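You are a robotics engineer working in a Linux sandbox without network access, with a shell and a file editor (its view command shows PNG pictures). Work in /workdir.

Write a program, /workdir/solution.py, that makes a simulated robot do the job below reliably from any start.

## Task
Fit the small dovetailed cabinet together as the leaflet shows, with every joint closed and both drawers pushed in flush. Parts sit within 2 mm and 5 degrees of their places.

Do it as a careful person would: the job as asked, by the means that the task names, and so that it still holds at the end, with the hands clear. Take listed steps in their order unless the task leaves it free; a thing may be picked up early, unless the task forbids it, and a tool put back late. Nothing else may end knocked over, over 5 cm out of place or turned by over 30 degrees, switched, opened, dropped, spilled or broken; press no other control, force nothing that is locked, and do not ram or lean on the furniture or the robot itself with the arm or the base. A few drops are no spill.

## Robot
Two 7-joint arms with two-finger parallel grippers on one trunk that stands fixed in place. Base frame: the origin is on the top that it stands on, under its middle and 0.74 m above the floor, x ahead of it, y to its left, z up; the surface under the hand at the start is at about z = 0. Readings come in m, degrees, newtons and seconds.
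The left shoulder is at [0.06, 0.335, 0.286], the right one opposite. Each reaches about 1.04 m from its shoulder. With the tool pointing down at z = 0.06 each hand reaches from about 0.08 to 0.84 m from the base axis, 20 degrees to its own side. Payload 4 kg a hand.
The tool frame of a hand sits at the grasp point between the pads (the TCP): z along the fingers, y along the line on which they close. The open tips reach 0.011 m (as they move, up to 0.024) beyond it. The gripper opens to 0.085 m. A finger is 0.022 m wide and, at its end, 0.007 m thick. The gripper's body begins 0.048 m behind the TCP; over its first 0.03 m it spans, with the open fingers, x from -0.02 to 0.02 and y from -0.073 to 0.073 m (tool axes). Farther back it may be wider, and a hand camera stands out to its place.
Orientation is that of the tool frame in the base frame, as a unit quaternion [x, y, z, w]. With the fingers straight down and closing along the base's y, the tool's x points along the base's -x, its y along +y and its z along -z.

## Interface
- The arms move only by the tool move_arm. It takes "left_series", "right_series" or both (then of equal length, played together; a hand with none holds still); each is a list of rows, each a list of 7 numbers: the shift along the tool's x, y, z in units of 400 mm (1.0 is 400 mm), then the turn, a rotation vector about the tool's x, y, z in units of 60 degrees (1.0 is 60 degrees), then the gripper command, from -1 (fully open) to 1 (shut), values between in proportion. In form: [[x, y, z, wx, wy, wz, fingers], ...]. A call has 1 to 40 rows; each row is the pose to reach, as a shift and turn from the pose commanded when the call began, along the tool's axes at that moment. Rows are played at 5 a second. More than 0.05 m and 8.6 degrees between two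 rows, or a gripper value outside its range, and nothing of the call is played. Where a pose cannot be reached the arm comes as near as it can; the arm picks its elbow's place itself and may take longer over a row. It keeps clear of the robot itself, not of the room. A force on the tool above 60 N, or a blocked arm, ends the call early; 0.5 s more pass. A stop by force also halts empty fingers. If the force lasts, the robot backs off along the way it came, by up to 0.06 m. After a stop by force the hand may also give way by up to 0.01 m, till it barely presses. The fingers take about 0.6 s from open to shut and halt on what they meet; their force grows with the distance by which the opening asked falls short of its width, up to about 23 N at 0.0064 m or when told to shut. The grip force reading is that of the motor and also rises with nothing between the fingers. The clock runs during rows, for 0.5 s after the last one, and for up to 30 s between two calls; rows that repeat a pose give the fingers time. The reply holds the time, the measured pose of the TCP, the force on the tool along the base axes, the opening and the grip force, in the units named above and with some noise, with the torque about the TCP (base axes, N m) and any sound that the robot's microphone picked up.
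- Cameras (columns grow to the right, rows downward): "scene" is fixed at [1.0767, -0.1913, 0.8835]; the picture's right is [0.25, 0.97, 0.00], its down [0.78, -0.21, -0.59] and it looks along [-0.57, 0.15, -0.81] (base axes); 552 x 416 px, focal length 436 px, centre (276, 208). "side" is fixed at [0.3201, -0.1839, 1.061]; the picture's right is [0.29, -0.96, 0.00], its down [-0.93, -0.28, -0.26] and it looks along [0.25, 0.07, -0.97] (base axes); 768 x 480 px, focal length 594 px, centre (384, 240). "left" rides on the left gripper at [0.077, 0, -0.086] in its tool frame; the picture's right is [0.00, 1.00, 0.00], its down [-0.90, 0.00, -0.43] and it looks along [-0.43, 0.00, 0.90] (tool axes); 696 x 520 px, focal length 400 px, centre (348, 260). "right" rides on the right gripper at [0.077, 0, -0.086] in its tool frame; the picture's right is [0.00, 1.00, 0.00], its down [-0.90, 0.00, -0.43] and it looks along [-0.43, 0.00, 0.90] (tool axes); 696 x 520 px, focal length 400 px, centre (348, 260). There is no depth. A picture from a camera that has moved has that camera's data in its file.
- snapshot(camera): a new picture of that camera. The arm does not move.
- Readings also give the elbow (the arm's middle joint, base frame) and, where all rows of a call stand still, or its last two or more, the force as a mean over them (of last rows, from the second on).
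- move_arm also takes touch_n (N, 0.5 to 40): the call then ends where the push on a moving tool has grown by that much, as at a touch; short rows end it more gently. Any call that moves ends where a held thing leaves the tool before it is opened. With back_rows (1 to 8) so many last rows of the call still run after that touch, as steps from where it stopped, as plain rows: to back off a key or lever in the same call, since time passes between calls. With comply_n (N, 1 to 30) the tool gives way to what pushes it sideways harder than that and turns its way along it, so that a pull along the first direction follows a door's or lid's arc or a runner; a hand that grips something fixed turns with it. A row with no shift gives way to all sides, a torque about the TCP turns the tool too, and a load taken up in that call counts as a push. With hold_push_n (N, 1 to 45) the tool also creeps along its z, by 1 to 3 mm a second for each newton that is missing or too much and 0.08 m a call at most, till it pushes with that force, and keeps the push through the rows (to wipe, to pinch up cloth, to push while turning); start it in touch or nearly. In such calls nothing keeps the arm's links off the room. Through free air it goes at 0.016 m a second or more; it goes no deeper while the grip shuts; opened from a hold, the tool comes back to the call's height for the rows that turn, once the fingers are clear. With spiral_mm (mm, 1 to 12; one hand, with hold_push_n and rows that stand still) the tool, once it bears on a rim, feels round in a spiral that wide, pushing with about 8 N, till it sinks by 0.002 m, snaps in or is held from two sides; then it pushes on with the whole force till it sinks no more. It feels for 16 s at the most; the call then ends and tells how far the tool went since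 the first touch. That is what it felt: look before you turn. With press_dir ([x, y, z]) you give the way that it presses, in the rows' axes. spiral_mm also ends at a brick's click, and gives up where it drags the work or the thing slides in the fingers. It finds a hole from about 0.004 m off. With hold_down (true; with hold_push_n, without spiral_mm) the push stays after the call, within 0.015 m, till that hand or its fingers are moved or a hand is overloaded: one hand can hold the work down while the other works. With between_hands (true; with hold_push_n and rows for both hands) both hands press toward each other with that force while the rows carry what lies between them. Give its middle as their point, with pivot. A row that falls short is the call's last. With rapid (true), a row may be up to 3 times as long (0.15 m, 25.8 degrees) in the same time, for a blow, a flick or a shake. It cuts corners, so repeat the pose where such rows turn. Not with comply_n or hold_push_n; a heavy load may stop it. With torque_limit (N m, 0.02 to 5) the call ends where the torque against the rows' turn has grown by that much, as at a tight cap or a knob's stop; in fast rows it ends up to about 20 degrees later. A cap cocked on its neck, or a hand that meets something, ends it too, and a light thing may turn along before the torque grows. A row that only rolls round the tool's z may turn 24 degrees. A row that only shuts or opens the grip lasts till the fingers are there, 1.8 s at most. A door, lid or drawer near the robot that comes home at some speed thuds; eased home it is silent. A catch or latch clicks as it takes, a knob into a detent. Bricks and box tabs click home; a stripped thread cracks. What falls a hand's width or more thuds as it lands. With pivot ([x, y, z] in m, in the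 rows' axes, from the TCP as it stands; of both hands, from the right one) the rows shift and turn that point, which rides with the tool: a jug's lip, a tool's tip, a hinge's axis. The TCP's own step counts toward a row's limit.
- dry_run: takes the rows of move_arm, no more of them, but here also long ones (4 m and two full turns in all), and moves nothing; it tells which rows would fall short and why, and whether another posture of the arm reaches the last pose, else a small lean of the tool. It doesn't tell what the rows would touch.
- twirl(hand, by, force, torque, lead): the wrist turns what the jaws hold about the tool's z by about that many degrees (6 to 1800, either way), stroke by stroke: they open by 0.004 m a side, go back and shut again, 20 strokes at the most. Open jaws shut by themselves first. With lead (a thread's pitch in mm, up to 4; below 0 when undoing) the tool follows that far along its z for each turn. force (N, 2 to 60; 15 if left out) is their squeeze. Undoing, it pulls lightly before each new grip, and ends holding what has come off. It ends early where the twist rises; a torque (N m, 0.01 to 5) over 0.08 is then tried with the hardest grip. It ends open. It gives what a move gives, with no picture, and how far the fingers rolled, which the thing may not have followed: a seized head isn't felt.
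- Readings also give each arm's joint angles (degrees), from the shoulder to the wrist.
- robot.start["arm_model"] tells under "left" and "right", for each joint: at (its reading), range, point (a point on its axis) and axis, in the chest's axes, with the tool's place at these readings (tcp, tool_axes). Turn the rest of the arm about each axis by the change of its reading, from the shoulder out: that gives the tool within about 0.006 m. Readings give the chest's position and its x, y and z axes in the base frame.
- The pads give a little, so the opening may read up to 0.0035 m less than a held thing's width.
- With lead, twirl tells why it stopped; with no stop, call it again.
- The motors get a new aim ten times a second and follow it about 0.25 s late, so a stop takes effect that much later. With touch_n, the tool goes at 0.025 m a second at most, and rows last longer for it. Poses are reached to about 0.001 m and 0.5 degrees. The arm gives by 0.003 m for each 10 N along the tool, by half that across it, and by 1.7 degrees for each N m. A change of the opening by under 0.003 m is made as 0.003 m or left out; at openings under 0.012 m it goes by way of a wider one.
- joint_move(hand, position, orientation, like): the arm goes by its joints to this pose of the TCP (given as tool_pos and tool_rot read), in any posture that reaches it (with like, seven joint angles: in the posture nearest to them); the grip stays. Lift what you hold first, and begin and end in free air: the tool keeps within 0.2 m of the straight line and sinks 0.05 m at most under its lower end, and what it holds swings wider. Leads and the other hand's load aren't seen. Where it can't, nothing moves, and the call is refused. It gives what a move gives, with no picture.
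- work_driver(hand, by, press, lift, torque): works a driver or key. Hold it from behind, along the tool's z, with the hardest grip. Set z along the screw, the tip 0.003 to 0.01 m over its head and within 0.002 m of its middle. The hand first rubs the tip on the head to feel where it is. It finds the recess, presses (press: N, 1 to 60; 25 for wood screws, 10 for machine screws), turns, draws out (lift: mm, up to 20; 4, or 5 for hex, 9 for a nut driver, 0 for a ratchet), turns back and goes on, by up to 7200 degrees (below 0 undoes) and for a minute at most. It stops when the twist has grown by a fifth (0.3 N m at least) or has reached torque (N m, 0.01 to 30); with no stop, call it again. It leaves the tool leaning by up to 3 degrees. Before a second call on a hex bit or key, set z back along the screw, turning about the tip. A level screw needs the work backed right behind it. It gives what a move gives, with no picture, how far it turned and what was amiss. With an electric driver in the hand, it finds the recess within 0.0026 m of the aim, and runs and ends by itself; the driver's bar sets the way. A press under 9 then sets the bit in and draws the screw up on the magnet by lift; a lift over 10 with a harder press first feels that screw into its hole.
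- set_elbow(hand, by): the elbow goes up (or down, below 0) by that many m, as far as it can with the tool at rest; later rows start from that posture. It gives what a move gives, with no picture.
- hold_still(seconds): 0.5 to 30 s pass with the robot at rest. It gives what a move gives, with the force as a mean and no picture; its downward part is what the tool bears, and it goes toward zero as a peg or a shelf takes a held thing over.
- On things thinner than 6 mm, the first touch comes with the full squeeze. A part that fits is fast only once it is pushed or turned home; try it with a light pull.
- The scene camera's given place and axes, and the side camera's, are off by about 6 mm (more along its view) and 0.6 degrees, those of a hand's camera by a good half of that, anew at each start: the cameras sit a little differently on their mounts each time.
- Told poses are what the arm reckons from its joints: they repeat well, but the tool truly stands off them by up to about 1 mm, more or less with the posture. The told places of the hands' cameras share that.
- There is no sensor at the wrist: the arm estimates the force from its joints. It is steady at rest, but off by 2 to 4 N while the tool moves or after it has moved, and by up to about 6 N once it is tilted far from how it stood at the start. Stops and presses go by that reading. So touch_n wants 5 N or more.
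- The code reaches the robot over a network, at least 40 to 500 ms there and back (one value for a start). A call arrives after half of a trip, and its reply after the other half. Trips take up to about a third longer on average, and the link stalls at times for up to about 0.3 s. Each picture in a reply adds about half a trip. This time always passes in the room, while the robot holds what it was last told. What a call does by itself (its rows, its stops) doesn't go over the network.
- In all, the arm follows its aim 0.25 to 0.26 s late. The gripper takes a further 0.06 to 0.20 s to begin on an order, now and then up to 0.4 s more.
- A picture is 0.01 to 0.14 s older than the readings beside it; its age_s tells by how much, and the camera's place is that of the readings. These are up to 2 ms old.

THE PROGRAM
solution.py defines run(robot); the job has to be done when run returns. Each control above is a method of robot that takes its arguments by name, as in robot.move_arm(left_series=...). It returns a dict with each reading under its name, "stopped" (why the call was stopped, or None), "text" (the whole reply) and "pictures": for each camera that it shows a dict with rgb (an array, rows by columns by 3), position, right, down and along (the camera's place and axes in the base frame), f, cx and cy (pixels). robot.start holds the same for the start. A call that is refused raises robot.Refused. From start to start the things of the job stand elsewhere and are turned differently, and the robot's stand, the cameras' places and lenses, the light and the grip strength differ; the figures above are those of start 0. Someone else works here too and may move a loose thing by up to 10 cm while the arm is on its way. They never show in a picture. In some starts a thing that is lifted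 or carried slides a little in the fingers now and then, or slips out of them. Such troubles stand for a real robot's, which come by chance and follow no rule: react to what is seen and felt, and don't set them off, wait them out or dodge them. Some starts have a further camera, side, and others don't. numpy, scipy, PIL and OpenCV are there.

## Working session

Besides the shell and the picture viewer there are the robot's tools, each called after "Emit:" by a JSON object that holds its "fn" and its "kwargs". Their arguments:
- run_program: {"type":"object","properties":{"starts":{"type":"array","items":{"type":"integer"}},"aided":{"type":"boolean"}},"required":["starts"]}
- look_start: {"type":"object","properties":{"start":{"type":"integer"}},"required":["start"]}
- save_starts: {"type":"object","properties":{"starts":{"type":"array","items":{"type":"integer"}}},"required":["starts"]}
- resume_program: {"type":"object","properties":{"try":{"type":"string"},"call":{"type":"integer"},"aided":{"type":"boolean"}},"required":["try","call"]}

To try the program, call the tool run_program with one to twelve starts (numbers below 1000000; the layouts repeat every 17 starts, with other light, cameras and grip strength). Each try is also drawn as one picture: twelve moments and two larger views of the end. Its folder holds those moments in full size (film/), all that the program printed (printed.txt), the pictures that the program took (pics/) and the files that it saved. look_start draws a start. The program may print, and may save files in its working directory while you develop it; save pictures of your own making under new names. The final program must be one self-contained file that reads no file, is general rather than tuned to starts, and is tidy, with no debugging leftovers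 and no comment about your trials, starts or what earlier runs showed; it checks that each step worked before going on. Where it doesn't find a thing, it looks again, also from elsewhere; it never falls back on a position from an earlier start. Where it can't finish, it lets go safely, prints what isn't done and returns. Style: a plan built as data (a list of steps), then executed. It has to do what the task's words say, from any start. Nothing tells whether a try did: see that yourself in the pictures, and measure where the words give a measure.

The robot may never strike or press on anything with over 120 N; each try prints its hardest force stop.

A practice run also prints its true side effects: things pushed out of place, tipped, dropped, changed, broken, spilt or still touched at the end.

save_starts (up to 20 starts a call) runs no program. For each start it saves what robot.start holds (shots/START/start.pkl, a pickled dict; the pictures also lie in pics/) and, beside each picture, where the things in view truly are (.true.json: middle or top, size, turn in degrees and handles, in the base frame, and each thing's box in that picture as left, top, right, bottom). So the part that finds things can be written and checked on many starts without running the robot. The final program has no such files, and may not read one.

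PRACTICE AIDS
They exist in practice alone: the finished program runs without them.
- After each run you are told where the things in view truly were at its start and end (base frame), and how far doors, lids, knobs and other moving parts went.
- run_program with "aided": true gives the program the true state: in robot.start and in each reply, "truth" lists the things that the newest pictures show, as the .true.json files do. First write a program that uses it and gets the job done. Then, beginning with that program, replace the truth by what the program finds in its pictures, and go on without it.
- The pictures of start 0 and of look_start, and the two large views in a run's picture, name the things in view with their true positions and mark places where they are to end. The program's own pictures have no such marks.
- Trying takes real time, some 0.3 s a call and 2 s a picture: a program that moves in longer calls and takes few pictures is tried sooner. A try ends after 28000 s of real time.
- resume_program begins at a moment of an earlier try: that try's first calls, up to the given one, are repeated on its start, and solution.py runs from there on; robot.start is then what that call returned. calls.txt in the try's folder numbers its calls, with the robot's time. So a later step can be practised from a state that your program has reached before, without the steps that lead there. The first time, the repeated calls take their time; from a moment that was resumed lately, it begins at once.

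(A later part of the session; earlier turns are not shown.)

```bash
cd /workdir; cat dev/dims.py; cat dev/geo0.py; cat mont.py; cat tab.py; python3 tab.py | head -150
```

```text
# development only: fit dimensions + camera from close-ups
import sys; sys.path.insert(0,'/workdir/dev')
from geo0 import *
from scipy.optimize import least_squares
GAM=2.2
def Rz(d): return Rot.from_euler('z',d,degrees=True).as_matrix()
def prism(poly,z0,z1,mat,smooth=False,axes=(0,1,2),top=None):
    poly=np.array(poly,float); n=len(poly); top=poly if top is None else np.array(top,float)
    v=np.zeros((2*n,3)); v[:n,list(axes[:2])]=poly; v[n:,list(axes[:2])]=top; v[:n,axes[2]]=z0; v[n:,axes[2]]=z1
    return dict(v=v/1000,n=n,mat=mat,smooth=smooth)
def box(x0,x1,y0,y1,z0,z1,mat): return prism([(x0,y0),(x1,y0),(x1,y1),(x0,y1)],z0,z1,mat)
def circ(x,y,r,n=12): return [(x+r*np.cos(a),y+r*np.sin(a)) for a in (np.arange(n)+.5)*2*np.pi/n]
def planes(s):
    v,n=s['v'],s['n']; c=v.mean(0); out=[]
    F=[(0,1,2),(n,n+1,n+2)]+[(i,(i+1)%n,n+i) for i in range(n)]
    for a,b,d in F:
        m=np.cross(v[b]-v[a],v[d]-v[a]); m/=np.linalg.norm(m)
        if m@(v[a]-c)<0: m=-m
        out.append([*m,m@v[a]])
    return np.array(out)
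def pack(S):
    P=[planes(s) for s in S]; m=max(map(len,P))
    return np.array([np.vstack([p,np.repeat(p[:1],m-len(p),0)]) for p in P])
def samples(S,step=.002):
    PL=pack(S); mats=np.array([hash(s['mat'])%9973+1 for s in S]); rows=[]; off=0
    for k,s in enumerate(S):
        v,n=s['v'],s['n']
        E=[(i,(i+1)%n,0,2+i) for i in range(n)]+[(n+i,n+(i+1)%n,1,2+i) for i in range(n)]+[(i,n+i,2+(i-1)%n,2+i) for i in range(n)]
        for a,b,f,g in E:
            L=np.linalg.norm(v[b]-v[a])
            if L<.0008: continue
            m=max(1,int((L-.001)/step)); ts=.5+(np.arange(m)-(m-1)/2)*step/L
            for t in ts: rows.append((off+a,off+b,t,k,f,g,s['smooth']))
        off+=len(v)
    r=np.array(rows); V=np.vstack([s['v'] for s in S]); a,b=r[:,0].astype(int),r[:,1].astype(int); t=r[:,2]
    X=V[a]+(V[b]-V[a])*t[:,None]; T=V[b]-V[a]; T/=np.linalg.norm(T,axis=1)[:,None]
    k=r[:,3].astype(int); n1=PL[k,r[:,4].astype(int),:3]; n2=PL[k,r[:,5].astype(int),:3]
    u=np.cross(T,n1); lab=[]
    for an in (np.arange(8)+.5)*np.pi/4:
        Q=X+1e-4*(np.cos(an)*n1+np.sin(an)*u)
        ins=((np.einsum('spi,ni->nsp',PL[...,:3],Q)-PL[...,3])<0).all(2)
        last=len(S)-1-np.argmax(ins[:,::-1],1)
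        lab.append(np.where(ins.any(1),mats[last],0))
    lab=np.array(lab).T; air=(lab==0).sum(1); same=np.array([len(set(l[l>0]))<=1 for l in lab])
    keep=(air>0)&(air<8)&~((air==4)&same)|(r[:,6]>0)&(air>0)
    return dict(a=a[keep],b=b[keep],t=t[keep],n1=n1[keep],n2=n2[keep],sil=r[keep,6]>0,PL=PL,k=k[keep])
def pts(S,sm):
    V=np.vstack([s['v'] for s in S]); d=V[sm['b']]-V[sm['a']]
    return V[sm['a']]+d*sm['t'][:,None], d/np.linalg.norm(d,axis=1)[:,None]
def hidden(PL,X,c):
    num=PL[...,3]-3e-5-np.einsum('spi,ni->nsp',PL[...,:3],X); den=np.einsum('spi,ni->nsp',PL[...,:3],c-X)
    t=num/np.where(abs(den)<1e-12,1e-12,den)
    lo=np.where(den<0,t,0).max(2).clip(0); hi=np.where(den>=0,t,1).min(2).clip(None,1)
    return (hi-lo>1e-4).any(1)
def board(D,top):
    S=[];g=D['gw']/2;X=D['bx']
    zg=(-5+D['gd'],5) if top else (-5,5-D['gd'])
    S+=[box(-X,-g,-30,30,-5,5,'w'),box(g,X,-30,30,-5,5,'w'),box(-g,g,D['gy'],30,-5,5,'w'),box(-g,g,-30,D['gy'],*zg,'w')]
    for sx in(-1,1):
        for sy in(-1,1):
            S.append(prism([(sx*X,sy*D['t1']),(sx*70,sy*D['t2']),(sx*70,sy*D['t4']),(sx*X,sy*D['t3'])],-5,5,'w'))
    if top:
        S+=[prism(circ(s*D['hx'],0,D['hr']),4,5.02,'d') for s in(-1,1)]
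    return S
def jig(D):
    z=D['jz'];S=[box(-D['jx'],D['jx'],-D['jy0'],D['jy1'],0,z,'p')]
    for s in(-1,1): S.append(box(s*D['sx0'],s*D['sx1'],-D['sy'],D['sy'],z,D['sz'],'m'))
    S.append(box(-D['kx'],D['kx'],D['ky0'],D['ky1'],z,D['kz'],'m'))
    return S
def side(D):
    h,H,w,t=D['sh'],D['sH'],D['sw'],D['st']
    S=[box(-t,t,-w,D['sg0'],-h,h,'m'),box(-t,t,D['sg1'],w,-h,h,'m'),box(-t+D['sgd'],t,D['sg0'],D['sg1'],-h,h,'m')]
    for z in((h,H),(-H,-h)):
        S.append(prism([(-t,-D['p1']),(t,-D['p2']),(t,D['p2']),(-t,D['p1'])],*z,'m'))
        for s in(-1,1): S.append(prism([(-t,s*D['p3']),(t,s*D['p4']),(t,s*w),(-t,s*w)],*z,'m'))
    return S
def divider(D): return [box(-D['dt'],D['dt'],-D['dw'],D['dw'],-D['dh'],D['dh'],'r')]
def back(D): return [box(-D['bl'],D['bl'],-D['bt'],D['bt'],-20,20,'r')]
def rack1(D): return [box(-D['r1x'],D['r1x'],-D['r1y'],D['r1y'],0,D['r1z'],'p')]
def rack2(D): return [box(-D['r2x'],D['r2x'],-D['r2y0'],D['r2y1'],0,D['r2z'],'p')]+[prism(circ(s*D['r2hx'],D['r2hy'],D['r2hr']),5,D['r2z']+.02,'d') for s in(-1,1)]
def drawer(D):
    w,h,f,b,t=D['ww'],D['wh'],D['wf'],D['wb'],D['wt']; F=f+D['wft'];c=D['wc']
    S=[box(-D['wfw'],D['wfw'],f,F,-h,h,'r'),box(-w+t,w-t,b-D['wbt'],b,-h,h,'m'),box(-w+t,w-t,F,b-D['wbt'],-h,-h+4,'m')]
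    for s in(-1,1): S.append(prism([(s*w,F),(s*w,b-c),(s*(w-c),b),(s*(w-t),b),(s*(w-t),F)],-h,h,'m'))
    S.append(prism(circ(0,D['nz'],D['nr']),D['ny0'],D['ny1'],'b',True,(0,2,1)))
    S.append(prism(circ(0,D['nz'],D['nr2']),D['ny1'],f,'b',True,(0,2,1)))
    return S
def handle(D):
    r=D['hrr']; sec=[(cy+r*np.cos(a),cz+r*np.sin(a)) for k,(cy,cz) in enumerate([(D['hw']-r,D['hz1']-r),(r-D['hw'],D['hz1']-r),(r-D['hw'],D['hz0']+r),(D['hw']-r,D['hz0']+r)]) for a in (k+np.array([0,.5,1]))*np.pi/2]
    S=[prism(sec,-D['hl'],D['hl'],'k',True,(1,2,0))]
    for s in(-1,1): S+=[prism(circ(s*D['hpx'],0,D['hpr']),D['hz2'],D['hz0'],'k',True,top=circ(s*D['hpx'],0,D['hpr2'])),prism(circ(s*D['hpx'],0,D['hqr']),D['hz3'],D['hz2'],'m',True)]
    return S
D0=dict(gw=8.6,gd=3,gy=19,bx=60,t1=5.8,t2=4.4,t3=24.2,t4=25.6,hx=21.6,hr=3.3,jz=9,jx=100,jy0=60,jy1=60,sx0=70.4,sx1=83,sy=18,sz=17,kx=42,ky0=30.4,ky1=43,kz=17,
 sh=20,sH=29.5,sw=30,st=5,sg0=20,sg1=24.5,sgd=4,p1=5.5,p2=4.1,p3=24.5,p4=25.9,dt=4,dw=24.5,dh=23,bl=63.5,bt=2,r1x=80,r1y=42,r1z=17,r2x=80,r2y0=64,r2y1=20,r2z=17,r2hx=21.6,r2hy=-44,r2hr=3.3,
 ww=27.5,wfw=27.5,wh=19.5,wf=-18,wb=31,wt=4,wbt=4,wft=6,wc=1,nz=0,nr=6,nr2=2.3,ny0=-31,ny1=-25,hl=36,hw=6,hz0=4,hz1=14.5,hz2=-7,hz3=-14.5,hpx=21.6,hpr=5.3,hpr2=4.3,hqr=3,hrr=2.5)
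MODELS={'bottom':lambda D:board(D,0),'top':lambda D:board(D,1),'jig':jig,'side':side,'divider':divider,'back':back,'rack1':rack1,'rack2':rack2,'drawer':drawer,'handle':handle}
def fmask(d):
    m=np.zeros(d['rgb'].shape[:2],np.uint8)
    for s in(1,-1):
        p=np.array([(175,325),(215,328),(228,385),(180,505),(175,520),(0,520),(0,450),(70,440),(125,370)])
        if s<0:p[:,0]=690-p[:,0]
        cv2.fillPoly(m,[p],1)
    return m
def project(d,c,X):
    R,p=cam(d); p=p+R@c[:3]/1000; R=R@Rot.from_rotvec(c[3:6],degrees=True).as_matrix()
    q=(X-p)@R; u=q[:,:2]/q[:,2:]; u=u*(1+c[7]*.01*(u**2).sum(1,keepdims=True))
    return u*d['f']*(1+c[6]*.01)+[d['cx']-.5,d['cy']-.5],p,q[:,2]
def measure(d,uv,n,r):
    if 'fl' not in d: d['fl']=cv2.GaussianBlur((d['rgb'].astype(np.float32)/255)**GAM*255,(0,0),.6)
    s=np.arange(-r-1,r+1.01,.5); t=np.stack([-n[:,1],n[:,0]],1); prof=0
    for k in(-2,-1,0,1,2):
        m=(uv[:,None]+k*t[:,None]+s[None,:,None]*n[:,None]).astype(np.float32)
        prof=prof+cv2.remap(d['fl'],m[...,0],m[...,1],cv2.INTER_CUBIC)/5
    G=prof[:,2:]-prof[:,:-2]; g=np.linalg.norm(G,axis=2); s=s[1:-1]; pg=(prof.clip(0)/255)**(1/GAM)*255; gg=np.linalg.norm(pg[:,2:]-pg[:,:-2],axis=2)
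    pk=np.zeros_like(g); pk[:,1:-1]=(g[:,1:-1]>=g[:,:-2])&(g[:,1:-1]>g[:,2:])
    sc=pk*np.sqrt(gg)*np.exp(-.5*(s/(.7*r))**2); i=sc.argmax(1).clip(1,len(s)-2); I=np.arange(len(i))
    a,b,c=g[I,i-1],g[I,i],g[I,i+1]; o=s[i]+.25*(a-c)/np.minimum(a-2*b+c,-1e-6)
    lum=pg.mean(2); con=(lum[I,np.minimum(i+4,len(s)+1)]-lum[I,np.maximum(i-2,0)])/(lum[I,np.minimum(i+4,len(s)+1)]+lum[I,np.maximum(i-2,0)]+1)
    return o,gg[I,i]*(sc.max(1)>0),con
def fit(sets,D,free,ranges,verbose=True,camfree=8):
    """sets: list of dict(pics=[...], objs=[dict(model,R,t,dof)], c=array(9))"""
    for r in ranges:
        SM={m:samples(MODELS[m](D)) for m in {o['model'] for s in sets for o in s['objs']}}
        C=[]
        for si,s in enumerate(sets):
            for d in s['pics']:
                if 'mask' not in d: d['mask']=fmask(d)
                al=[]
                for oi,o in enumerate(s['objs']):
                    sm=SM[o['model']]; X,T=pts(MODELS[o['model']](D),sm); W=X@o['R'].T+o['t']
                    uv,p,z=project(d,s['c'],W); ok=(z>.03)&(z<.3)&(uv>8).all(1)&(uv<[688,512]).all(1)
                    v=(p-W)@o['R']; ok&=~sm['sil']|((v*sm['n1']).sum(1)*(v*sm['n2']).sum(1)<0)
                    i=np.where(ok)[0]; i=i[d['mask'][uv[i,1].astype(int),uv[i,0].astype(int)]==0]
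                    for o2 in s['objs']:
                        if len(i): i=i[~hidden(SM[o2['model']]['PL'],(W[i]-o2['t'])@o2['R'],(p-o2['t'])@o2['R'])]
                    if not len(i): continue
                    t=project(d,s['c'],W[i]+1e-4*T[i]@o['R'].T)[0]-uv[i]; L=np.linalg.norm(t,axis=1); t/=L[:,None]
                    g=L>.05
                    al.append((oi,i[g],uv[i][g],np.stack([t[:,1],-t[:,0]],1)[g]))
                if not al: continue
                U=np.vstack([a[2] for a in al]); d['draw']=U; d['got']=[]
                for oi,i,uv,n in al:
                    if not len(i): continue
                    df=U[None]-uv[:,None]; dn=abs((df*n[:,None]).sum(2)); dt=abs(df[...,0]*n[:,None,1]-df[...,1]*n[:,None,0])
                    clear=~((dn>.3)&(dn<3.5)&(dt<3.2)).any(1)
                    o,g,con=measure(d,uv,n,r); k=clear&(g>4)
                    C.append((si,d,oi,i[k],uv[k]+o[k,None]*n[k],n[k],np.minimum(g[k]/15,1),con[k])); d['got'].append(C[-1][4])
        def unpack(x):
            D2=dict(D); k=0
            for f in free: D2[f]=D[f]+x[k]; k+=1
            out=[]
            for s in sets:
                c=s['c'].copy(); c[:camfree]+=x[k:k+camfree]; k+=camfree; c[8]+=x[k]; k+=1; ps=[]
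                for o in s['objs']:
                    e=np.zeros(6); e[o['dof']]=x[k:k+len(o['dof'])]; k+=len(o['dof'])
                    ps.append((Rot.from_rotvec(e[3:],degrees=True).as_matrix()@o['R'],o['t']+e[:3]/1000))
                js={}
                for d in s['pics']: js[id(d)]=x[k:k+6]; k+=6
                out.append((c,ps,js))
            return D2,out,k
        def res(x):
            D2,out,_=unpack(x); P={m:pts(MODELS[m](D2),SM[m])[0] for m in SM}; rr=[]
            for si,d,oi,i,uv,n,w,con in C:
                c,ps,js=out[si]; R,t=ps[oi]; c=c.copy(); c[:6]+=js[id(d)]
                e=((project(d,c,P[sets[si]['objs'][oi]['model']][i]@R.T+t)[0]-uv)*n).sum(1)-c[8]*con
                rr.append(w*e)
            for c,ps,js in out:
                for j in js.values(): rr.append(j*np.array([5,5,5,20,20,20])*(1 if r<4 else 5))
                rr.append(c[6:]*(.01 if r<4 else 10))
            rr.append(x[:len(free)]*.3)
            return np.concatenate(rr)
        nx=unpack(np.zeros(5000))[2]
        class sol: pass
        r0=res(np.zeros(nx)); J=np.array([(res(np.eye(nx)[k]*.01)-r0)/.01 for k in range(nx)],np.float32).T; x=np.zeros(nx); ne=sum(len(c[3]) for c in C)
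        for it in range(12):
            e=r0+J@x; w=np.ones(len(e)); w[:ne]=1/(1+(e[:ne]/max(r/6,.25))**2); H=((J*w[:,None].astype(np.float32)).T@J).astype(float)+1e-3*np.eye(nx); x=-np.linalg.solve(H,J.T@(w*r0))
        sol.x=x; sol.fun=np.minimum(abs(e[:ne]),1)
        D,out,_=unpack(sol.x)
        for s,(c,ps,js) in zip(sets,out):
            s['c']=c; s['js']=js
            for o,(R,t) in zip(s['objs'],ps): o['R'],o['t']=R,t
        if verbose: print('range',r,'n',len(sol.fun),'rms',np.sqrt(np.mean(sol.fun**2)).round(3),[np.round(s['c'],2) for s in sets],flush=True)
    return D
def overlay(d,scale=3):
    im=cv2.resize(d['rgb'][:,:,::-1],None,fx=scale,fy=scale,interpolation=cv2.INTER_CUBIC)
    for u in d.get('draw',[]): cv2.circle(im,tuple(np.round(((u+.5)*scale-.5)*16).astype(int).tolist()),16,(0,255,0),-1,cv2.LINE_AA,4)
    return im
def objs0():
    def o(m,t,yaw=0,dof=(0,1,5),R=np.eye(3)): return dict(model=m,t=np.array(t,float),R=Rz(yaw)@R,dof=list(dof))
    return [o('jig',[.53,.045,0]),o('bottom',[.53,.045,.014],dof=(0,1,2,5)),o('top',[.632,.143,.005],161),o('rack1',[.3,-.035,0]),o('rack2',[.3,.117,0]),
      o('side',[.355,-.035,.0355],dof=range(6)),o('side',[.245,-.035,.0355],dof=range(6),R=np.diag([-1.,1,-1])),o('divider',[.3,-.035,.029],dof=range(6)),o('back',[.3,.117,.028],dof=range(6)),
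      o('drawer',[.639,-.089,.0195],141),o('handle',[.198,.071,.0145],-100)]
# measuring tools (development only)
import numpy as np, cv2, json, glob
from scipy.spatial.transform import Rotation as Rot
def load(path):
    d=json.load(open(path.replace('.png','.json')))
    d['rgb']=cv2.imread(path)[:,:,::-1].copy()
    return d
def cam(d):
    R=Rot.from_matrix(np.array([d['right'],d['down'],d['along']]).T).as_matrix()
    return R,np.array(d['position'])
def proj(d,P):
    R,p=cam(d); q=(np.array(P)-p)@R
    return q[...,:2]/q[...,2:]*d['f']+[d['cx']-.5,d['cy']-.5]
def rect(d,o,u,v,ur,vr,s=10):
    """rectified view of plane o+u*a+v*b (mm ranges), s px per mm"""
    a=np.arange(ur[0]*s,ur[1]*s)/s; b=np.arange(vr[1]*s,vr[0]*s,-1)/s
    A,B=np.meshgrid(a,b)
    P=np.array(o)+(A[...,None]*np.array(u)+B[...,None]*np.array(v))/1000
    m=proj(d,P).astype(np.float32)
    im=cv2.remap(d['rgb'],m[...,0],m[...,1],cv2.INTER_CUBIC)[:,:,::-1].copy()
    for x in range(int(np.ceil(ur[0]/10))*10,ur[1],10):
        X=int((x-ur[0])*s); im[::4,X]=(0,255,0); cv2.putText(im,str(x),(X+2,12),0,.4,(0,255,255))
    for y in range(int(np.ceil(vr[0]/10))*10+10,vr[1],10):
        Y=int((vr[1]-y)*s); im[Y,::4]=(0,255,0); cv2.putText(im,str(y),(2,Y-2),0,.4,(0,255,255))
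    return im
import sys,glob
from PIL import Image, ImageDraw
def mont(files,out,cols=3,scale=1.0,crop=None):
    ims=[Image.open(f).convert('RGB') for f in files]
    if crop: ims=[i.crop(crop) for i in ims]
    ims=[i.resize((int(i.width*scale),int(i.height*scale)),Image.LANCZOS) for i in ims]
    w=max(i.width for i in ims);h=max(i.height for i in ims)
    rows=(len(ims)+cols-1)//cols
    W=Image.new('RGB',(w*min(cols,len(ims)),h*rows))
    for k,(i,f) in enumerate(zip(ims,files)):
        ImageDraw.Draw(i).text((3,3),f.split('/')[-1],fill=(255,255,0))
        W.paste(i,((k%cols)*w,(k//cols)*h))
    W.save(out)
if __name__=='__main__':
    out,cols,scale=sys.argv[1],int(sys.argv[2]),float(sys.argv[3])
    mont(sys.argv[4:],out,cols,scale)
import json,pickle,glob,sys
import numpy as np
for s in sorted(int(x.split('/')[1]) for x in glob.glob('shots/*')):
    seen={}
    for f in glob.glob(f'shots/{s}/pics/*.true.json'):
        for t in json.load(open(f))['things']:
            seen[(t['name'],tuple(t['centre']))]=t
    d=pickle.load(open(f'shots/{s}/start.pkl','rb'))
    print('---',s,list(d['pictures']),'L',d['left_tool_pos'],d['left_tool_rot'],'R',d['right_tool_pos'],d['right_tool_rot'],'chest',d['chest position'], 'f',d['pictures']['left']['f'],d['pictures']['right']['f'])
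    for k in sorted(seen):
        t=seen[k]; print('  ',t['name'].ljust(15),t['centre'],t['size'],t['yaw'],t['tilt'],t['foot_top_z'])
--- 0 ['scene', 'right', 'left', 'side'] L [0.4325, 0.1557, 0.3064] [0.0, 1.0, 0.0, 0.0] R [0.4319, -0.1578, 0.2508] [0.002, 1.0, 0.001, -0.002] chest [-0.0001, 0.0001, 0.2859] f 400.5 400.5
   back panel      [0.3, 0.117, 0.028] [0.127, 0.004, 0.04] 0.0 0 [0.008, 0.048]
   cabinet bottom  [0.53, 0.045, 0.014] [0.14, 0.06, 0.01] 0.0 0 [0.009, 0.019]
   cabinet handle  [0.198, 0.071, 0.015] [0.072, 0.012, 0.029] -100.0 0 [0.0, 0.029]
   cabinet side    [0.245, -0.035, 0.036] [0.01, 0.06, 0.059] 180.0 180 [0.006, 0.065]
   cabinet side    [0.355, -0.035, 0.036] [0.01, 0.06, 0.059] 0.0 0 [0.006, 0.065]
   cabinet top     [0.632, 0.143, 0.005] [0.14, 0.06, 0.01] 161.0 0 [0.0, 0.01]
   divider         [0.3, -0.035, 0.029] [0.008, 0.049, 0.046] 0.0 0 [0.006, 0.052]
   leaflet         [0.58, 0.358, 0.133] [0.42, 0.193, 0.265] 3.0 0 [0.0, 0.265]
   small drawer    [0.639, -0.089, 0.02] [0.055, 0.062, 0.039] 141.0 0 [0.0, 0.039]
   small drawer    [0.809, -0.163, 0.02] [0.055, 0.062, 0.039] 99.0 0 [0.0, 0.039]
--- 1 ['scene', 'right', 'left', 'side'] L [0.3755, -0.0182, 0.2457] [0.0, 1.0, 0.0, 0.0] R [0.4997, -0.5466, 0.2982] [0.001, 1.0, 0.0, 0.0] chest [-0.0001, -0.0001, 0.2858] f 400.5 400.5
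   back panel      [0.267, 0.2, 0.028] [0.127, 0.004, 0.04] -90.0 0 [0.008, 0.048]
   cabinet bottom  [0.195, -0.03, 0.014] [0.14, 0.06, 0.01] -90.0 0 [0.009, 0.019]
   cabinet handle  [0.222, 0.09, 0.015] [0.072, 0.012, 0.029] -165.0 0 [0.0, 0.029]
   cabinet side    [0.115, 0.145, 0.036] [0.01, 0.06, 0.059] -90.0 0 [0.006, 0.065]
   cabinet side    [0.115, 0.255, 0.036] [0.01, 0.06, 0.059] 90.0 180 [0.006, 0.065]
   cabinet top     [0.015, -0.149, 0.005] [0.14, 0.06, 0.01] -123.0 0 [0.0, 0.01]
   divider         [0.115, 0.2, 0.029] [0.008, 0.049, 0.046] -90.0 0 [0.006, 0.052]
   leaflet         [0.499, 0.002, 0.133] [0.42, 0.193, 0.265] -97.0 0 [0.0, 0.265]
   small drawer    [0.186, -0.167, 0.02] [0.055, 0.062, 0.039] 70.0 0 [0.0, 0.039]
   small drawer    [0.384, -0.295, 0.02] [0.055, 0.062, 0.039] 138.0 0 [0.0, 0.039]
--- 2 ['scene', 'right', 'left', 'side'] L [0.5387, 0.0709, 0.3301] [0.001, 1.0, 0.0, 0.0] R [0.5086, -0.3711, 0.2982] [-0.001, 1.0, -0.001, 0.001] chest [-0.0002, 0.0001, 0.286] f 400.5 400.5
   back panel      [0.367, 0.2, 0.028] [0.127, 0.004, 0.04] -90.0 0 [0.008, 0.048]
   cabinet bottom  [0.295, -0.03, 0.014] [0.14, 0.06, 0.01] -90.0 0 [0.009, 0.019]
   cabinet handle  [0.276, 0.333, 0.015] [0.072, 0.012, 0.029] -65.0 0 [0.0, 0.029]
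   cabinet side    [0.215, 0.145, 0.036] [0.01, 0.06, 0.059] -90.0 0 [0.006, 0.065]
   cabinet side    [0.215, 0.255, 0.036] [0.01, 0.06, 0.059] 90.0 180 [0.006, 0.065]
   cabinet top     [0.387, -0.19, 0.005] [0.14, 0.06, 0.01] 30.0 0 [0.0, 0.01]
   divider         [0.215, 0.2, 0.029] [0.008, 0.049, 0.046] -90.0 0 [0.006, 0.052]
   leaflet         [0.607, -0.152, 0.133] [0.42, 0.193, 0.265] -90.0 0 [0.0, 0.265]
   small drawer    [0.171, -0.126, 0.02] [0.055, 0.062, 0.039] -110.0 0 [0.0, 0.039]
   small drawer    [0.457, -0.307, 0.02] [0.055, 0.062, 0.039] -17.0 0 [0.0, 0.039]
--- 3 ['scene', 'right', 'left', 'side'] L [0.413, 0.2015, 0.2887] [0.0, 1.0, 0.0, 0.0] R [0.4982, -0.2159, 0.2951] [0.0, 1.0, 0.001, 0.0] chest [0.0, -0.0001, 0.2859] f 400.5 400.5
   back panel      [0.367, 0.2, 0.028] [0.127, 0.004, 0.04] -90.0 0 [0.008, 0.048]
   cabinet bottom  [0.295, -0.03, 0.014] [0.14, 0.06, 0.01] -90.0 0 [0.009, 0.019]
   cabinet handle  [0.151, 0.171, 0.015] [0.072, 0.012, 0.029] -68.0 0 [0.0, 0.029]
   cabinet side    [0.215, 0.145, 0.036] [0.01, 0.06, 0.059] -90.0 0 [0.006, 0.065]
   cabinet side    [0.215, 0.255, 0.036] [0.01, 0.06, 0.059] 90.0 180 [0.006, 0.065]
   cabinet top     [0.074, -0.19, 0.005] [0.14, 0.06, 0.01] 118.0 0 [0.0, 0.01]
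   divider         [0.215, 0.2, 0.029] [0.008, 0.049, 0.046] -90.0 0 [0.006, 0.052]
   leaflet         [0.612, 0.007, 0.133] [0.42, 0.193, 0.265] -85.0 0 [0.0, 0.265]
   small drawer    [0.17, 0.007, 0.02] [0.055, 0.062, 0.039] -40.0 0 [0.0, 0.039]
   small drawer    [0.389, 0.055, 0.02] [0.055, 0.062, 0.039] -146.0 0 [0.0, 0.039]
--- 4 ['scene', 'right', 'left', 'side'] L [0.4734, 0.2659, 0.2616] [0.001, 1.0, 0.0, 0.001] R [0.45, -0.0928, 0.3122] [0.0, 1.0, 0.001, 0.0] chest [0.0, -0.0001, 0.2856] f 400.5 400.5
   back panel      [0.367, 0.25, 0.028] [0.127, 0.004, 0.04] -90.0 0 [0.008, 0.048]
   cabinet bottom  [0.295, 0.02, 0.014] [0.14, 0.06, 0.01] -90.0 0 [0.009, 0.019]
   cabinet handle  [0.221, 0.381, 0.015] [0.072, 0.012, 0.029] 81.0 0 [0.0, 0.029]
   cabinet side    [0.215, 0.195, 0.036] [0.01, 0.06, 0.059] -90.0 0 [0.006, 0.065]
   cabinet side    [0.215, 0.305, 0.036] [0.01, 0.06, 0.059] 90.0 180 [0.006, 0.065]
   cabinet top     [0.158, -0.051, 0.005] [0.14, 0.06, 0.01] -112.0 0 [0.0, 0.01]
   divider         [0.215, 0.25, 0.029] [0.008, 0.049, 0.046] -90.0 0 [0.006, 0.052]
   leaflet         [0.623, -0.098, 0.133] [0.42, 0.193, 0.265] -90.0 0 [0.0, 0.265]
   small drawer    [0.378, -0.169, 0.02] [0.055, 0.062, 0.039] 71.0 0 [0.0, 0.039]
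   small drawer    [0.431, 0.109, 0.02] [0.055, 0.062, 0.039] 135.0 0 [0.0, 0.039]
--- 5 ['scene', 'right', 'left', 'side'] L [0.4477, 0.1046, 0.3075] [0.001, 1.0, -0.001, 0.0] R [0.4509, -0.3034, 0.2866] [0.001, 1.0, 0.001, 0.0] chest [0.0002, 0.0, 0.2859] f 400.5 400.5
   back panel      [0.317, 0.25, 0.028] [0.127, 0.004, 0.04] -90.0 0 [0.008, 0.048]
   cabinet bottom  [0.245, 0.02, 0.014] [0.14, 0.06, 0.01] -90.0 0 [0.009, 0.019]
   cabinet handle  [0.137, -0.019, 0.015] [0.072, 0.012, 0.029] -44.0 0 [0.0, 0.029]
   cabinet side    [0.165, 0.195, 0.036] [0.01, 0.06, 0.059] -90.0 0 [0.006, 0.065]
   cabinet side    [0.165, 0.305, 0.036] [0.01, 0.06, 0.059] 90.0 180 [0.006, 0.065]
   cabinet top     [0.293, -0.15, 0.005] [0.14, 0.06, 0.01] 42.0 0 [0.0, 0.01]
   divider         [0.165, 0.25, 0.029] [0.008, 0.049, 0.046] -90.0 0 [0.006, 0.052]
   leaflet         [0.582, 0.021, 0.133] [0.42, 0.193, 0.265] -90.0 0 [0.0, 0.265]
   small drawer    [0.135, -0.113, 0.02] [0.055, 0.062, 0.039] -159.0 0 [0.0, 0.039]
   small drawer    [0.166, -0.302, 0.02] [0.055, 0.062, 0.039] 163.0 0 [0.0, 0.039]
--- 6 ['scene', 'right', 'left', 'side'] L [0.3661, 0.0875, 0.3508] [0.0, 1.0, 0.0, 0.0] R [0.5057, -0.3273, 0.2455] [0.0, 1.0, 0.0, 0.0] chest [0.0002, -0.0001, 0.2859] f 400.5 400.5
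   back panel      [0.367, 0.3, 0.028] [0.127, 0.004, 0.04] -90.0 0 [0.008, 0.048]
   cabinet bottom  [0.295, 0.07, 0.014] [0.14, 0.06, 0.01] -90.0 0 [0.009, 0.019]
   cabinet handle  [0.177, 0.019, 0.015] [0.072, 0.012, 0.029] -22.0 0 [0.0, 0.029]
   cabinet side    [0.215, 0.245, 0.036] [0.01, 0.06, 0.059] -90.0 0 [0.006, 0.065]
   cabinet side    [0.215, 0.355, 0.036] [0.01, 0.06, 0.059] 90.0 180 [0.006, 0.065]
   cabinet top     [0.352, -0.079, 0.005] [0.14, 0.06, 0.01] -160.0 0 [0.0, 0.01]
   divider         [0.215, 0.3, 0.029] [0.008, 0.049, 0.046] -90.0 0 [0.006, 0.052]
   leaflet         [0.581, 0.095, 0.133] [0.42, 0.193, 0.265] -88.0 0 [0.0, 0.265]
   small drawer    [0.085, -0.183, 0.02] [0.055, 0.062, 0.039] -138.0 0 [0.0, 0.039]
   small drawer    [0.201, -0.214, 0.02] [0.055, 0.062, 0.039] -178.0 0 [0.0, 0.039]
--- 7 ['scene', 'right', 'left', 'side'] L [0.4379, 0.1412, 0.2808] [-0.002, 1.0, -0.001, 0.001] R [0.3974, -0.2328, 0.2925] [0.0, 1.0, 0.0, 0.0] chest [-0.0001, 0.0002, 0.2856] f 400.5 400.5
   back panel      [0.7, -0.117, 0.028] [0.127, 0.004, 0.04] -180.0 0 [0.008, 0.048]
   cabinet bottom  [0.47, -0.045, 0.014] [0.14, 0.06, 0.01] -180.0 0 [0.009, 0.019]
   cabinet handle  [0.631, 0.107, 0.015] [0.072, 0.012, 0.029] 171.0 0 [0.0, 0.029]
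   cabinet side    [0.645, 0.035, 0.036] [0.01, 0.06, 0.059] -180.0 0 [0.006, 0.065]
   cabinet side    [0.755, 0.035, 0.036] [0.01, 0.06, 0.059] 0.0 180 [0.006, 0.065]
   cabinet top     [0.206, -0.044, 0.005] [0.14, 0.06, 0.01] -151.0 0 [0.0, 0.01]
   divider         [0.7, 0.035, 0.029] [0.008, 0.049, 0.046] -180.0 0 [0.006, 0.052]
   leaflet         [0.59, -0.329, 0.133] [0.42, 0.193, 0.265] -179.0 0 [0.0, 0.265]
   small drawer    [0.223, 0.136, 0.02] [0.055, 0.062, 0.039] -152.0 0 [0.0, 0.039]
   small drawer    [0.29, -0.16, 0.02] [0.055, 0.062, 0.039] -71.0 0 [0.0, 0.039]
--- 8 ['scene', 'right', 'left', 'side'] L [0.4193, 0.1881, 0.2889] [-0.002, 1.0, 0.001, 0.001] R [0.4175, -0.1943, 0.3369] [0.0, 1.0, 0.0, 0.001] chest [0.0, 0.0001, 0.2859] f 400.5 400.5
   back panel      [0.35, 0.067, 0.028] [0.127, 0.004, 0.04] 0.0 0 [0.008, 0.048]
   cabinet bottom  [0.58, -0.005, 0.014] [0.14, 0.06, 0.01] 0.0 0 [0.009, 0.019]
   cabinet handle  [0.451, -0.097, 0.015] [0.072, 0.012, 0.029] -70.0 0 [0.0, 0.029]
   cabinet side    [0.295, -0.085, 0.036] [0.01, 0.06, 0.059] 180.0 180 [0.006, 0.065]
   cabinet side    [0.405, -0.085, 0.036] [0.01, 0.06, 0.059] 0.0 0 [0.006, 0.065]
   cabinet top     [0.936, -0.066, 0.005] [0.14, 0.06, 0.01] -99.0 0 [0.0, 0.01]
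   divider         [0.35, -0.085, 0.029] [0.008, 0.049, 0.046] 0.0 0 [0.006, 0.052]
   leaflet         [0.691, 0.285, 0.133] [0.42, 0.193, 0.265] -12.0 0 [0.0, 0.265]
   small drawer    [0.551, 0.087, 0.02] [0.055, 0.062, 0.039] 11.0 0 [0.0, 0.039]
   small drawer    [0.718, 0.022, 0.02] [0.055, 0.062, 0.039] 77.0 0 [0.0, 0.039]
--- 9 ['scene', 'right', 'left', 'side'] L [0.415, 0.198, 0.3057] [0.001, 1.0, 0.0, 0.0] R [0.3666, -0.0872, 0.3477] [0.0, 1.0, 0.0, 0.0] chest [0.0, -0.0002, 0.2858] f 400.5 400.5
   back panel      [0.417, 0.3, 0.028] [0.127, 0.004, 0.04] -90.0 0 [0.008, 0.048]
   cabinet bottom  [0.345, 0.07, 0.014] [0.14, 0.06, 0.01] -90.0 0 [0.009, 0.019]
   cabinet handle  [0.47, 0.166, 0.015] [0.072, 0.012, 0.029] -173.0 0 [0.0, 0.029]
   cabinet side    [0.265, 0.245, 0.036] [0.01, 0.06, 0.059] -90.0 0 [0.006, 0.065]
   cabinet side    [0.265, 0.355, 0.036] [0.01, 0.06, 0.059] 90.0 180 [0.006, 0.065]
   cabinet top     [0.236, -0.146, 0.005] [0.14, 0.06, 0.01] -162.0 0 [0.0, 0.01]
   divider         [0.265, 0.3, 0.029] [0.008, 0.049, 0.046] -90.0 0 [0.006, 0.052]
   leaflet         [0.658, 0.045, 0.133] [0.42, 0.193, 0.265] -93.0 0 [0.0, 0.265]
   small drawer    [0.197, -0.012, 0.02] [0.055, 0.062, 0.039] -25.0 0 [0.0, 0.039]
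   small drawer    [0.461, 0.019, 0.02] [0.055, 0.062, 0.039] 79.0 0 [0.0, 0.039]
--- 10 ['scene', 'right', 'left', 'side'] L [0.5433, 0.014, 0.3271] [0.0, 1.0, 0.0, 0.0] R [0.4731, -0.396, 0.3275] [0.0, 1.0, -0.001, 0.001] chest [-0.0, -0.0, 0.2859] f 400.5 400.5
   back panel      [0.367, 0.2, 0.028] [0.127, 0.004, 0.04] -90.0 0 [0.008, 0.048]
   cabinet bottom  [0.295, -0.03, 0.014] [0.14, 0.06, 0.01] -90.0 0 [0.009, 0.019]
   cabinet handle  [0.163, -0.091, 0.015] [0.072, 0.012, 0.029] 151.0 0 [0.0, 0.029]
   cabinet side    [0.215, 0.145, 0.036] [0.01, 0.06, 0.059] -90.0 0 [0.006, 0.065]
   cabinet side    [0.215, 0.255, 0.036] [0.01, 0.06, 0.059] 90.0 180 [0.006, 0.065]
   cabinet top     [0.392, -0.115, 0.005] [0.14, 0.06, 0.01] 85.0 0 [0.0, 0.01]
   divider         [0.215, 0.2, 0.029] [0.008, 0.049, 0.046] -90.0 0 [0.006, 0.052]
   leaflet         [0.601, -0.054, 0.133] [0.42, 0.193, 0.265] -91.0 0 [0.0, 0.265]
   small drawer    [0.183, -0.261, 0.02] [0.055, 0.062, 0.039] 114.0 0 [0.0, 0.039]
   small drawer    [0.305, -0.245, 0.02] [0.055, 0.062, 0.039] 146.0 0 [0.0, 0.039]
--- 11 ['scene', 'right', 'left', 'side'] L [0.4252, 0.1751, 0.3535] [0.0, 1.0, 0.0, 0.0] R [0.4272, -0.1688, 0.2703] [-0.001, 1.0, 0.0, 0.0] chest [0.0001, -0.0001, 0.286] f 400.5 400.5
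   back panel      [0.367, 0.3, 0.028] [0.127, 0.004, 0.04] -90.0 0 [0.008, 0.048]
   cabinet bottom  [0.295, 0.07, 0.014] [0.14, 0.06, 0.01] -90.0 0 [0.009, 0.019]
   cabinet handle  [0.427, 0.115, 0.015] [0.072, 0.012, 0.029] -56.0 0 [0.0, 0.029]
   cabinet side    [0.215, 0.245, 0.036] [0.01, 0.06, 0.059] -90.0 0 [0.006, 0.065]
   cabinet side    [0.215, 0.355, 0.036] [0.01, 0.06, 0.059] 90.0 180 [0.006, 0.065]
   cabinet top     [0.343, -0.21, 0.005] [0.14, 0.06, 0.01] -169.0 0 [0.0, 0.01]
   divider         [0.215, 0.3, 0.029] [0.008, 0.049, 0.046] -90.0 0 [0.006, 0.052]
   leaflet         [0.63, 0.16, 0.133] [0.42, 0.193, 0.265] -89.0 0 [0.0, 0.265]
   small drawer    [0.123, 0.009, 0.02] [0.055, 0.062, 0.039] -26.0 0 [0.0, 0.039]
   small drawer    [0.192, -0.099, 0.02] [0.055, 0.062, 0.039] -54.0 0 [0.0, 0.039]
--- 12 ['scene', 'right', 'left', 'side'] L [0.4239, 0.1791, 0.329] [0.0, 1.0, 0.0, 0.0] R [0.4239, -0.1788, 0.3059] [-0.001, 1.0, 0.0, 0.0] chest [0.0001, -0.0002, 0.2858] f 400.5 400.5
   back panel      [0.35, 0.067, 0.028] [0.127, 0.004, 0.04] 0.0 0 [0.008, 0.048]
   cabinet bottom  [0.58, -0.005, 0.014] [0.14, 0.06, 0.01] 0.0 0 [0.009, 0.019]
   cabinet handle  [0.582, -0.098, 0.015] [0.072, 0.012, 0.029] -6.0 0 [0.0, 0.029]
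   cabinet side    [0.295, -0.085, 0.036] [0.01, 0.06, 0.059] 180.0 180 [0.006, 0.065]
   cabinet side    [0.405, -0.085, 0.036] [0.01, 0.06, 0.059] 0.0 0 [0.006, 0.065]
   cabinet top     [0.648, -0.142, 0.005] [0.14, 0.06, 0.01] 14.0 0 [0.0, 0.01]
   divider         [0.35, -0.085, 0.029] [0.008, 0.049, 0.046] 0.0 0 [0.006, 0.052]
   leaflet         [0.625, 0.319, 0.133] [0.42, 0.193, 0.265] 1.0 0 [0.0, 0.265]
   small drawer    [0.602, 0.135, 0.02] [0.055, 0.062, 0.039] -156.0 0 [0.0, 0.039]
   small drawer    [0.826, -0.177, 0.02] [0.055, 0.062, 0.039] 163.0 0 [0.0, 0.039]
--- 13 ['scene', 'right', 'left', 'side'] L [0.4417, 0.4449, 0.3095] [0.0, 1.0, 0.0, 0.0] R [0.3763, -0.0122, 0.3275] [0.001, 1.0, 0.001, 0.001] chest [0.0001, 0.0, 0.2858] f 400.5 400.5
   back panel      [0.367, 0.35, 0.028] [0.127, 0.004, 0.04] -90.0 0 [0.008, 0.048]
   cabinet bottom  [0.295, 0.12, 0.014] [0.14, 0.06, 0.01] -90.0 0 [0.009, 0.019]
   cabinet handle  [0.268, 0.399, 0.015] [0.072, 0.012, 0.029] 96.0 0 [0.0, 0.029]
   cabinet side    [0.215, 0.295, 0.036] [0.01, 0.06, 0.059] -90.0 0 [0.006, 0.065]
   cabinet side    [0.215, 0.405, 0.036] [0.01, 0.06, 0.059] 90.0 180 [0.006, 0.065]
   cabinet top     [0.131, 0.063, 0.005] [0.14, 0.06, 0.01] -75.0 0 [0.0, 0.01]Traceback (most recent call last):
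  File "/workdir/tab.py", line 11, in <module>
    t=seen[k]; print('  ',t['name'].ljust(15),t['centre'],t['size'],t['yaw'],t['tilt'],t['foot_top_z'])
               ~~~~~^^^^^^^^^^^^^^^^^^^^^^^^^^^^^^^^^^^^^^^^^^^^^^^^^^^^^^^^^^^^^^^^^^^^^^^^^^^^^^^^^^^
BrokenPipeError: [Errno 32] Broken pipe
```

```bash
cd /workdir; python3 tab.py | tail -n +150 | head -50; ls runs/007_start16/pics; python3 mont.py /tmp/m.png 2 1.0 runs/007_start16/pics/*[0-9]_right.png; cat dev/e1.py
```

```text
   cabinet top     [0.131, 0.063, 0.005] [0.14, 0.06, 0.01] -75.0 0 [0.0, 0.01]
   divider         [0.215, 0.35, 0.029] [0.008, 0.049, 0.046] -90.0 0 [0.006, 0.052]
   leaflet         [0.579, 0.035, 0.133] [0.42, 0.193, 0.265] -91.0 0 [0.0, 0.265]
   small drawer    [0.231, -0.208, 0.02] [0.055, 0.062, 0.039] 8.0 0 [0.0, 0.039]
   small drawer    [0.402, 0.122, 0.02] [0.055, 0.062, 0.039] 67.0 0 [0.0, 0.039]
--- 14 ['scene', 'right', 'left', 'side'] L [0.5432, -0.021, 0.2965] [0.001, 1.0, 0.0, 0.001] R [0.5161, -0.483, 0.2869] [0.0, 1.0, 0.0, 0.0] chest [0.0, 0.0001, 0.2859] f 400.5 400.5
   back panel      [0.317, 0.2, 0.028] [0.127, 0.004, 0.04] -90.0 0 [0.008, 0.048]
   cabinet bottom  [0.245, -0.03, 0.014] [0.14, 0.06, 0.01] -90.0 0 [0.009, 0.019]
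   cabinet handle  [0.087, -0.095, 0.015] [0.072, 0.012, 0.029] -113.0 0 [0.0, 0.029]
   cabinet side    [0.165, 0.145, 0.036] [0.01, 0.06, 0.059] -90.0 0 [0.006, 0.065]
   cabinet side    [0.165, 0.255, 0.036] [0.01, 0.06, 0.059] 90.0 180 [0.006, 0.065]
   cabinet top     [0.118, -0.128, 0.005] [0.14, 0.06, 0.01] -119.0 0 [0.0, 0.01]
   divider         [0.165, 0.2, 0.029] [0.008, 0.049, 0.046] -90.0 0 [0.006, 0.052]
   leaflet         [0.546, -0.076, 0.133] [0.42, 0.193, 0.265] -98.0 0 [0.0, 0.265]
   small drawer    [0.184, -0.267, 0.02] [0.055, 0.062, 0.039] -96.0 0 [0.0, 0.039]
   small drawer    [0.338, -0.22, 0.02] [0.055, 0.062, 0.039] 99.0 0 [0.0, 0.039]
--- 15 ['scene', 'right', 'left', 'side'] L [0.5063, 0.1966, 0.267] [0.001, 1.0, 0.0, 0.0] R [0.4802, -0.2542, 0.3063] [0.001, 1.0, 0.0, 0.0] chest [-0.0, 0.0001, 0.2857] f 400.5 400.5
   back panel      [0.317, 0.2, 0.028] [0.127, 0.004, 0.04] -90.0 0 [0.008, 0.048]
   cabinet bottom  [0.245, -0.03, 0.014] [0.14, 0.06, 0.01] -90.0 0 [0.009, 0.019]
   cabinet handle  [0.394, 0.161, 0.015] [0.072, 0.012, 0.029] -85.0 0 [0.0, 0.029]
   cabinet side    [0.165, 0.145, 0.036] [0.01, 0.06, 0.059] -90.0 0 [0.006, 0.065]
   cabinet side    [0.165, 0.255, 0.036] [0.01, 0.06, 0.059] 90.0 180 [0.006, 0.065]
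   cabinet top     [0.341, -0.291, 0.005] [0.14, 0.06, 0.01] -176.0 0 [0.0, 0.01]
   divider         [0.165, 0.2, 0.029] [0.008, 0.049, 0.046] -90.0 0 [0.006, 0.052]
   leaflet         [0.562, 0.001, 0.133] [0.42, 0.193, 0.265] -87.0 0 [0.0, 0.265]
   small drawer    [0.111, 0.049, 0.02] [0.055, 0.062, 0.039] 96.0 0 [0.0, 0.039]
   small drawer    [0.345, 0.053, 0.02] [0.055, 0.062, 0.039] 98.0 0 [0.0, 0.039]
--- 16 ['scene', 'right', 'left', 'side'] L [0.537, 0.0831, 0.285] [0.001, 1.0, 0.0, 0.0] R [0.4704, -0.273, 0.2863] [0.002, 1.0, 0.001, 0.001] chest [0.0, -0.0, 0.2857] f 400.5 400.5
   back panel      [0.417, 0.3, 0.028] [0.127, 0.004, 0.04] -90.0 0 [0.008, 0.048]
   cabinet bottom  [0.345, 0.07, 0.014] [0.14, 0.06, 0.01] -90.0 0 [0.009, 0.019]
   cabinet handle  [0.43, 0.017, 0.009] [0.072, 0.012, 0.029] -53.0 103 [0.0, 0.018]
   cabinet side    [0.265, 0.245, 0.036] [0.01, 0.06, 0.059] -90.0 0 [0.006, 0.065]
   cabinet side    [0.265, 0.355, 0.036] [0.01, 0.06, 0.059] 90.0 180 [0.006, 0.065]
   cabinet top     [0.319, -0.148, 0.005] [0.14, 0.06, 0.01] -1.0 0 [0.0, 0.01]
   divider         [0.265, 0.3, 0.029] [0.008, 0.049, 0.046] -90.0 0 [0.006, 0.052]
   leaflet         [0.644, 0.032, 0.133] [0.42, 0.193, 0.265] -100.0 0 [0.0, 0.265]
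   small drawer    [0.181, -0.22, 0.02] [0.055, 0.062, 0.039] -55.0 0 [0.0, 0.039]
   small drawer    [0.244, -0.32, 0.02] [0.055, 0.062, 0.039] -127.0 0 [0.0, 0.039]
--- 17 ['scene', 'right', 'left', 'side'] L [0.4177, 0.1923, 0.3327] [0.0, 1.0, 0.0, 0.0] R [0.4251, -0.1758, 0.353] [0.001, 1.0, 0.0, 0.001] chest [0.0, -0.0001, 0.2859] f 400.5 400.5
   back panel      [0.3, 0.117, 0.028] [0.127, 0.004, 0.04] 0.0 0 [0.008, 0.048]
   cabinet bottom  [0.53, 0.045, 0.014] [0.14, 0.06, 0.01] 0.0 0 [0.009, 0.019]
   cabinet handle  [0.198, 0.071, 0.015] [0.072, 0.012, 0.029] -100.0 0 [0.0, 0.029]
   cabinet side    [0.245, -0.035, 0.036] [0.01, 0.06, 0.059] 180.0 180 [0.006, 0.065]
   cabinet side    [0.355, -0.035, 0.036] [0.01, 0.06, 0.059] 0.0 0 [0.006, 0.065]
   cabinet top     [0.632, 0.143, 0.005] [0.14, 0.06, 0.01] 161.0 0 [0.0, 0.01]
   divider         [0.3, -0.035, 0.029] [0.008, 0.049, 0.046] 0.0 0 [0.006, 0.052]
   leaflet         [0.58, 0.358, 0.133] [0.42, 0.193, 0.265] 3.0 0 [0.0, 0.265]
   small drawer    [0.639, -0.089, 0.02] [0.055, 0.062, 0.039] 141.0 0 [0.0, 0.039]
   small drawer    [0.809, -0.162, 0.02] [0.055, 0.062, 0.039] 99.0 0 [0.0, 0.039]
--- 18 ['scene', 'right', 'left', 'side'] L [0.5428, 0.0229, 0.2992] [0.0, 1.0, 0.0, 0.0] R [0.4549, -0.4315, 0.2852] [0.0, 1.0, 0.001, 0.0] chest [0.0, 0.0002, 0.2858] f 400.5 400.5
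000_left.json
000_left.png
000_right.json
000_right.png
000_scene.json
000_scene.png
000_side.json
000_side.png
008_right.json
008_right.png
012_right.json
012_right.png
016_right.json
016_right.png
020_right.json
020_right.png
np.set_printoptions(suppress=True,linewidth=250)
def run(robot):
    b = Bot(robot)
    jm(b,'right',[.33,-.2,.42],DOWN); jm(b,'left',[.33,.12,.36],DOWN)
    p,R=b.look('right',[.33,.12,.47],.36,90,5)
    jm(b,'right',p,R,60)
    for yaw,g in ((-45,-1),(-90,-1),(-90,.8),(-180,-1)):
        jm(b,'left',[.33,.12,.36],Rz(yaw)@DOWN); b.go('left',*b.pose('left'),g=g,hold=4); b.snap('right'); print('POSE',b.last['left_tool_pos'],b.last['left_tool_rot'])
```

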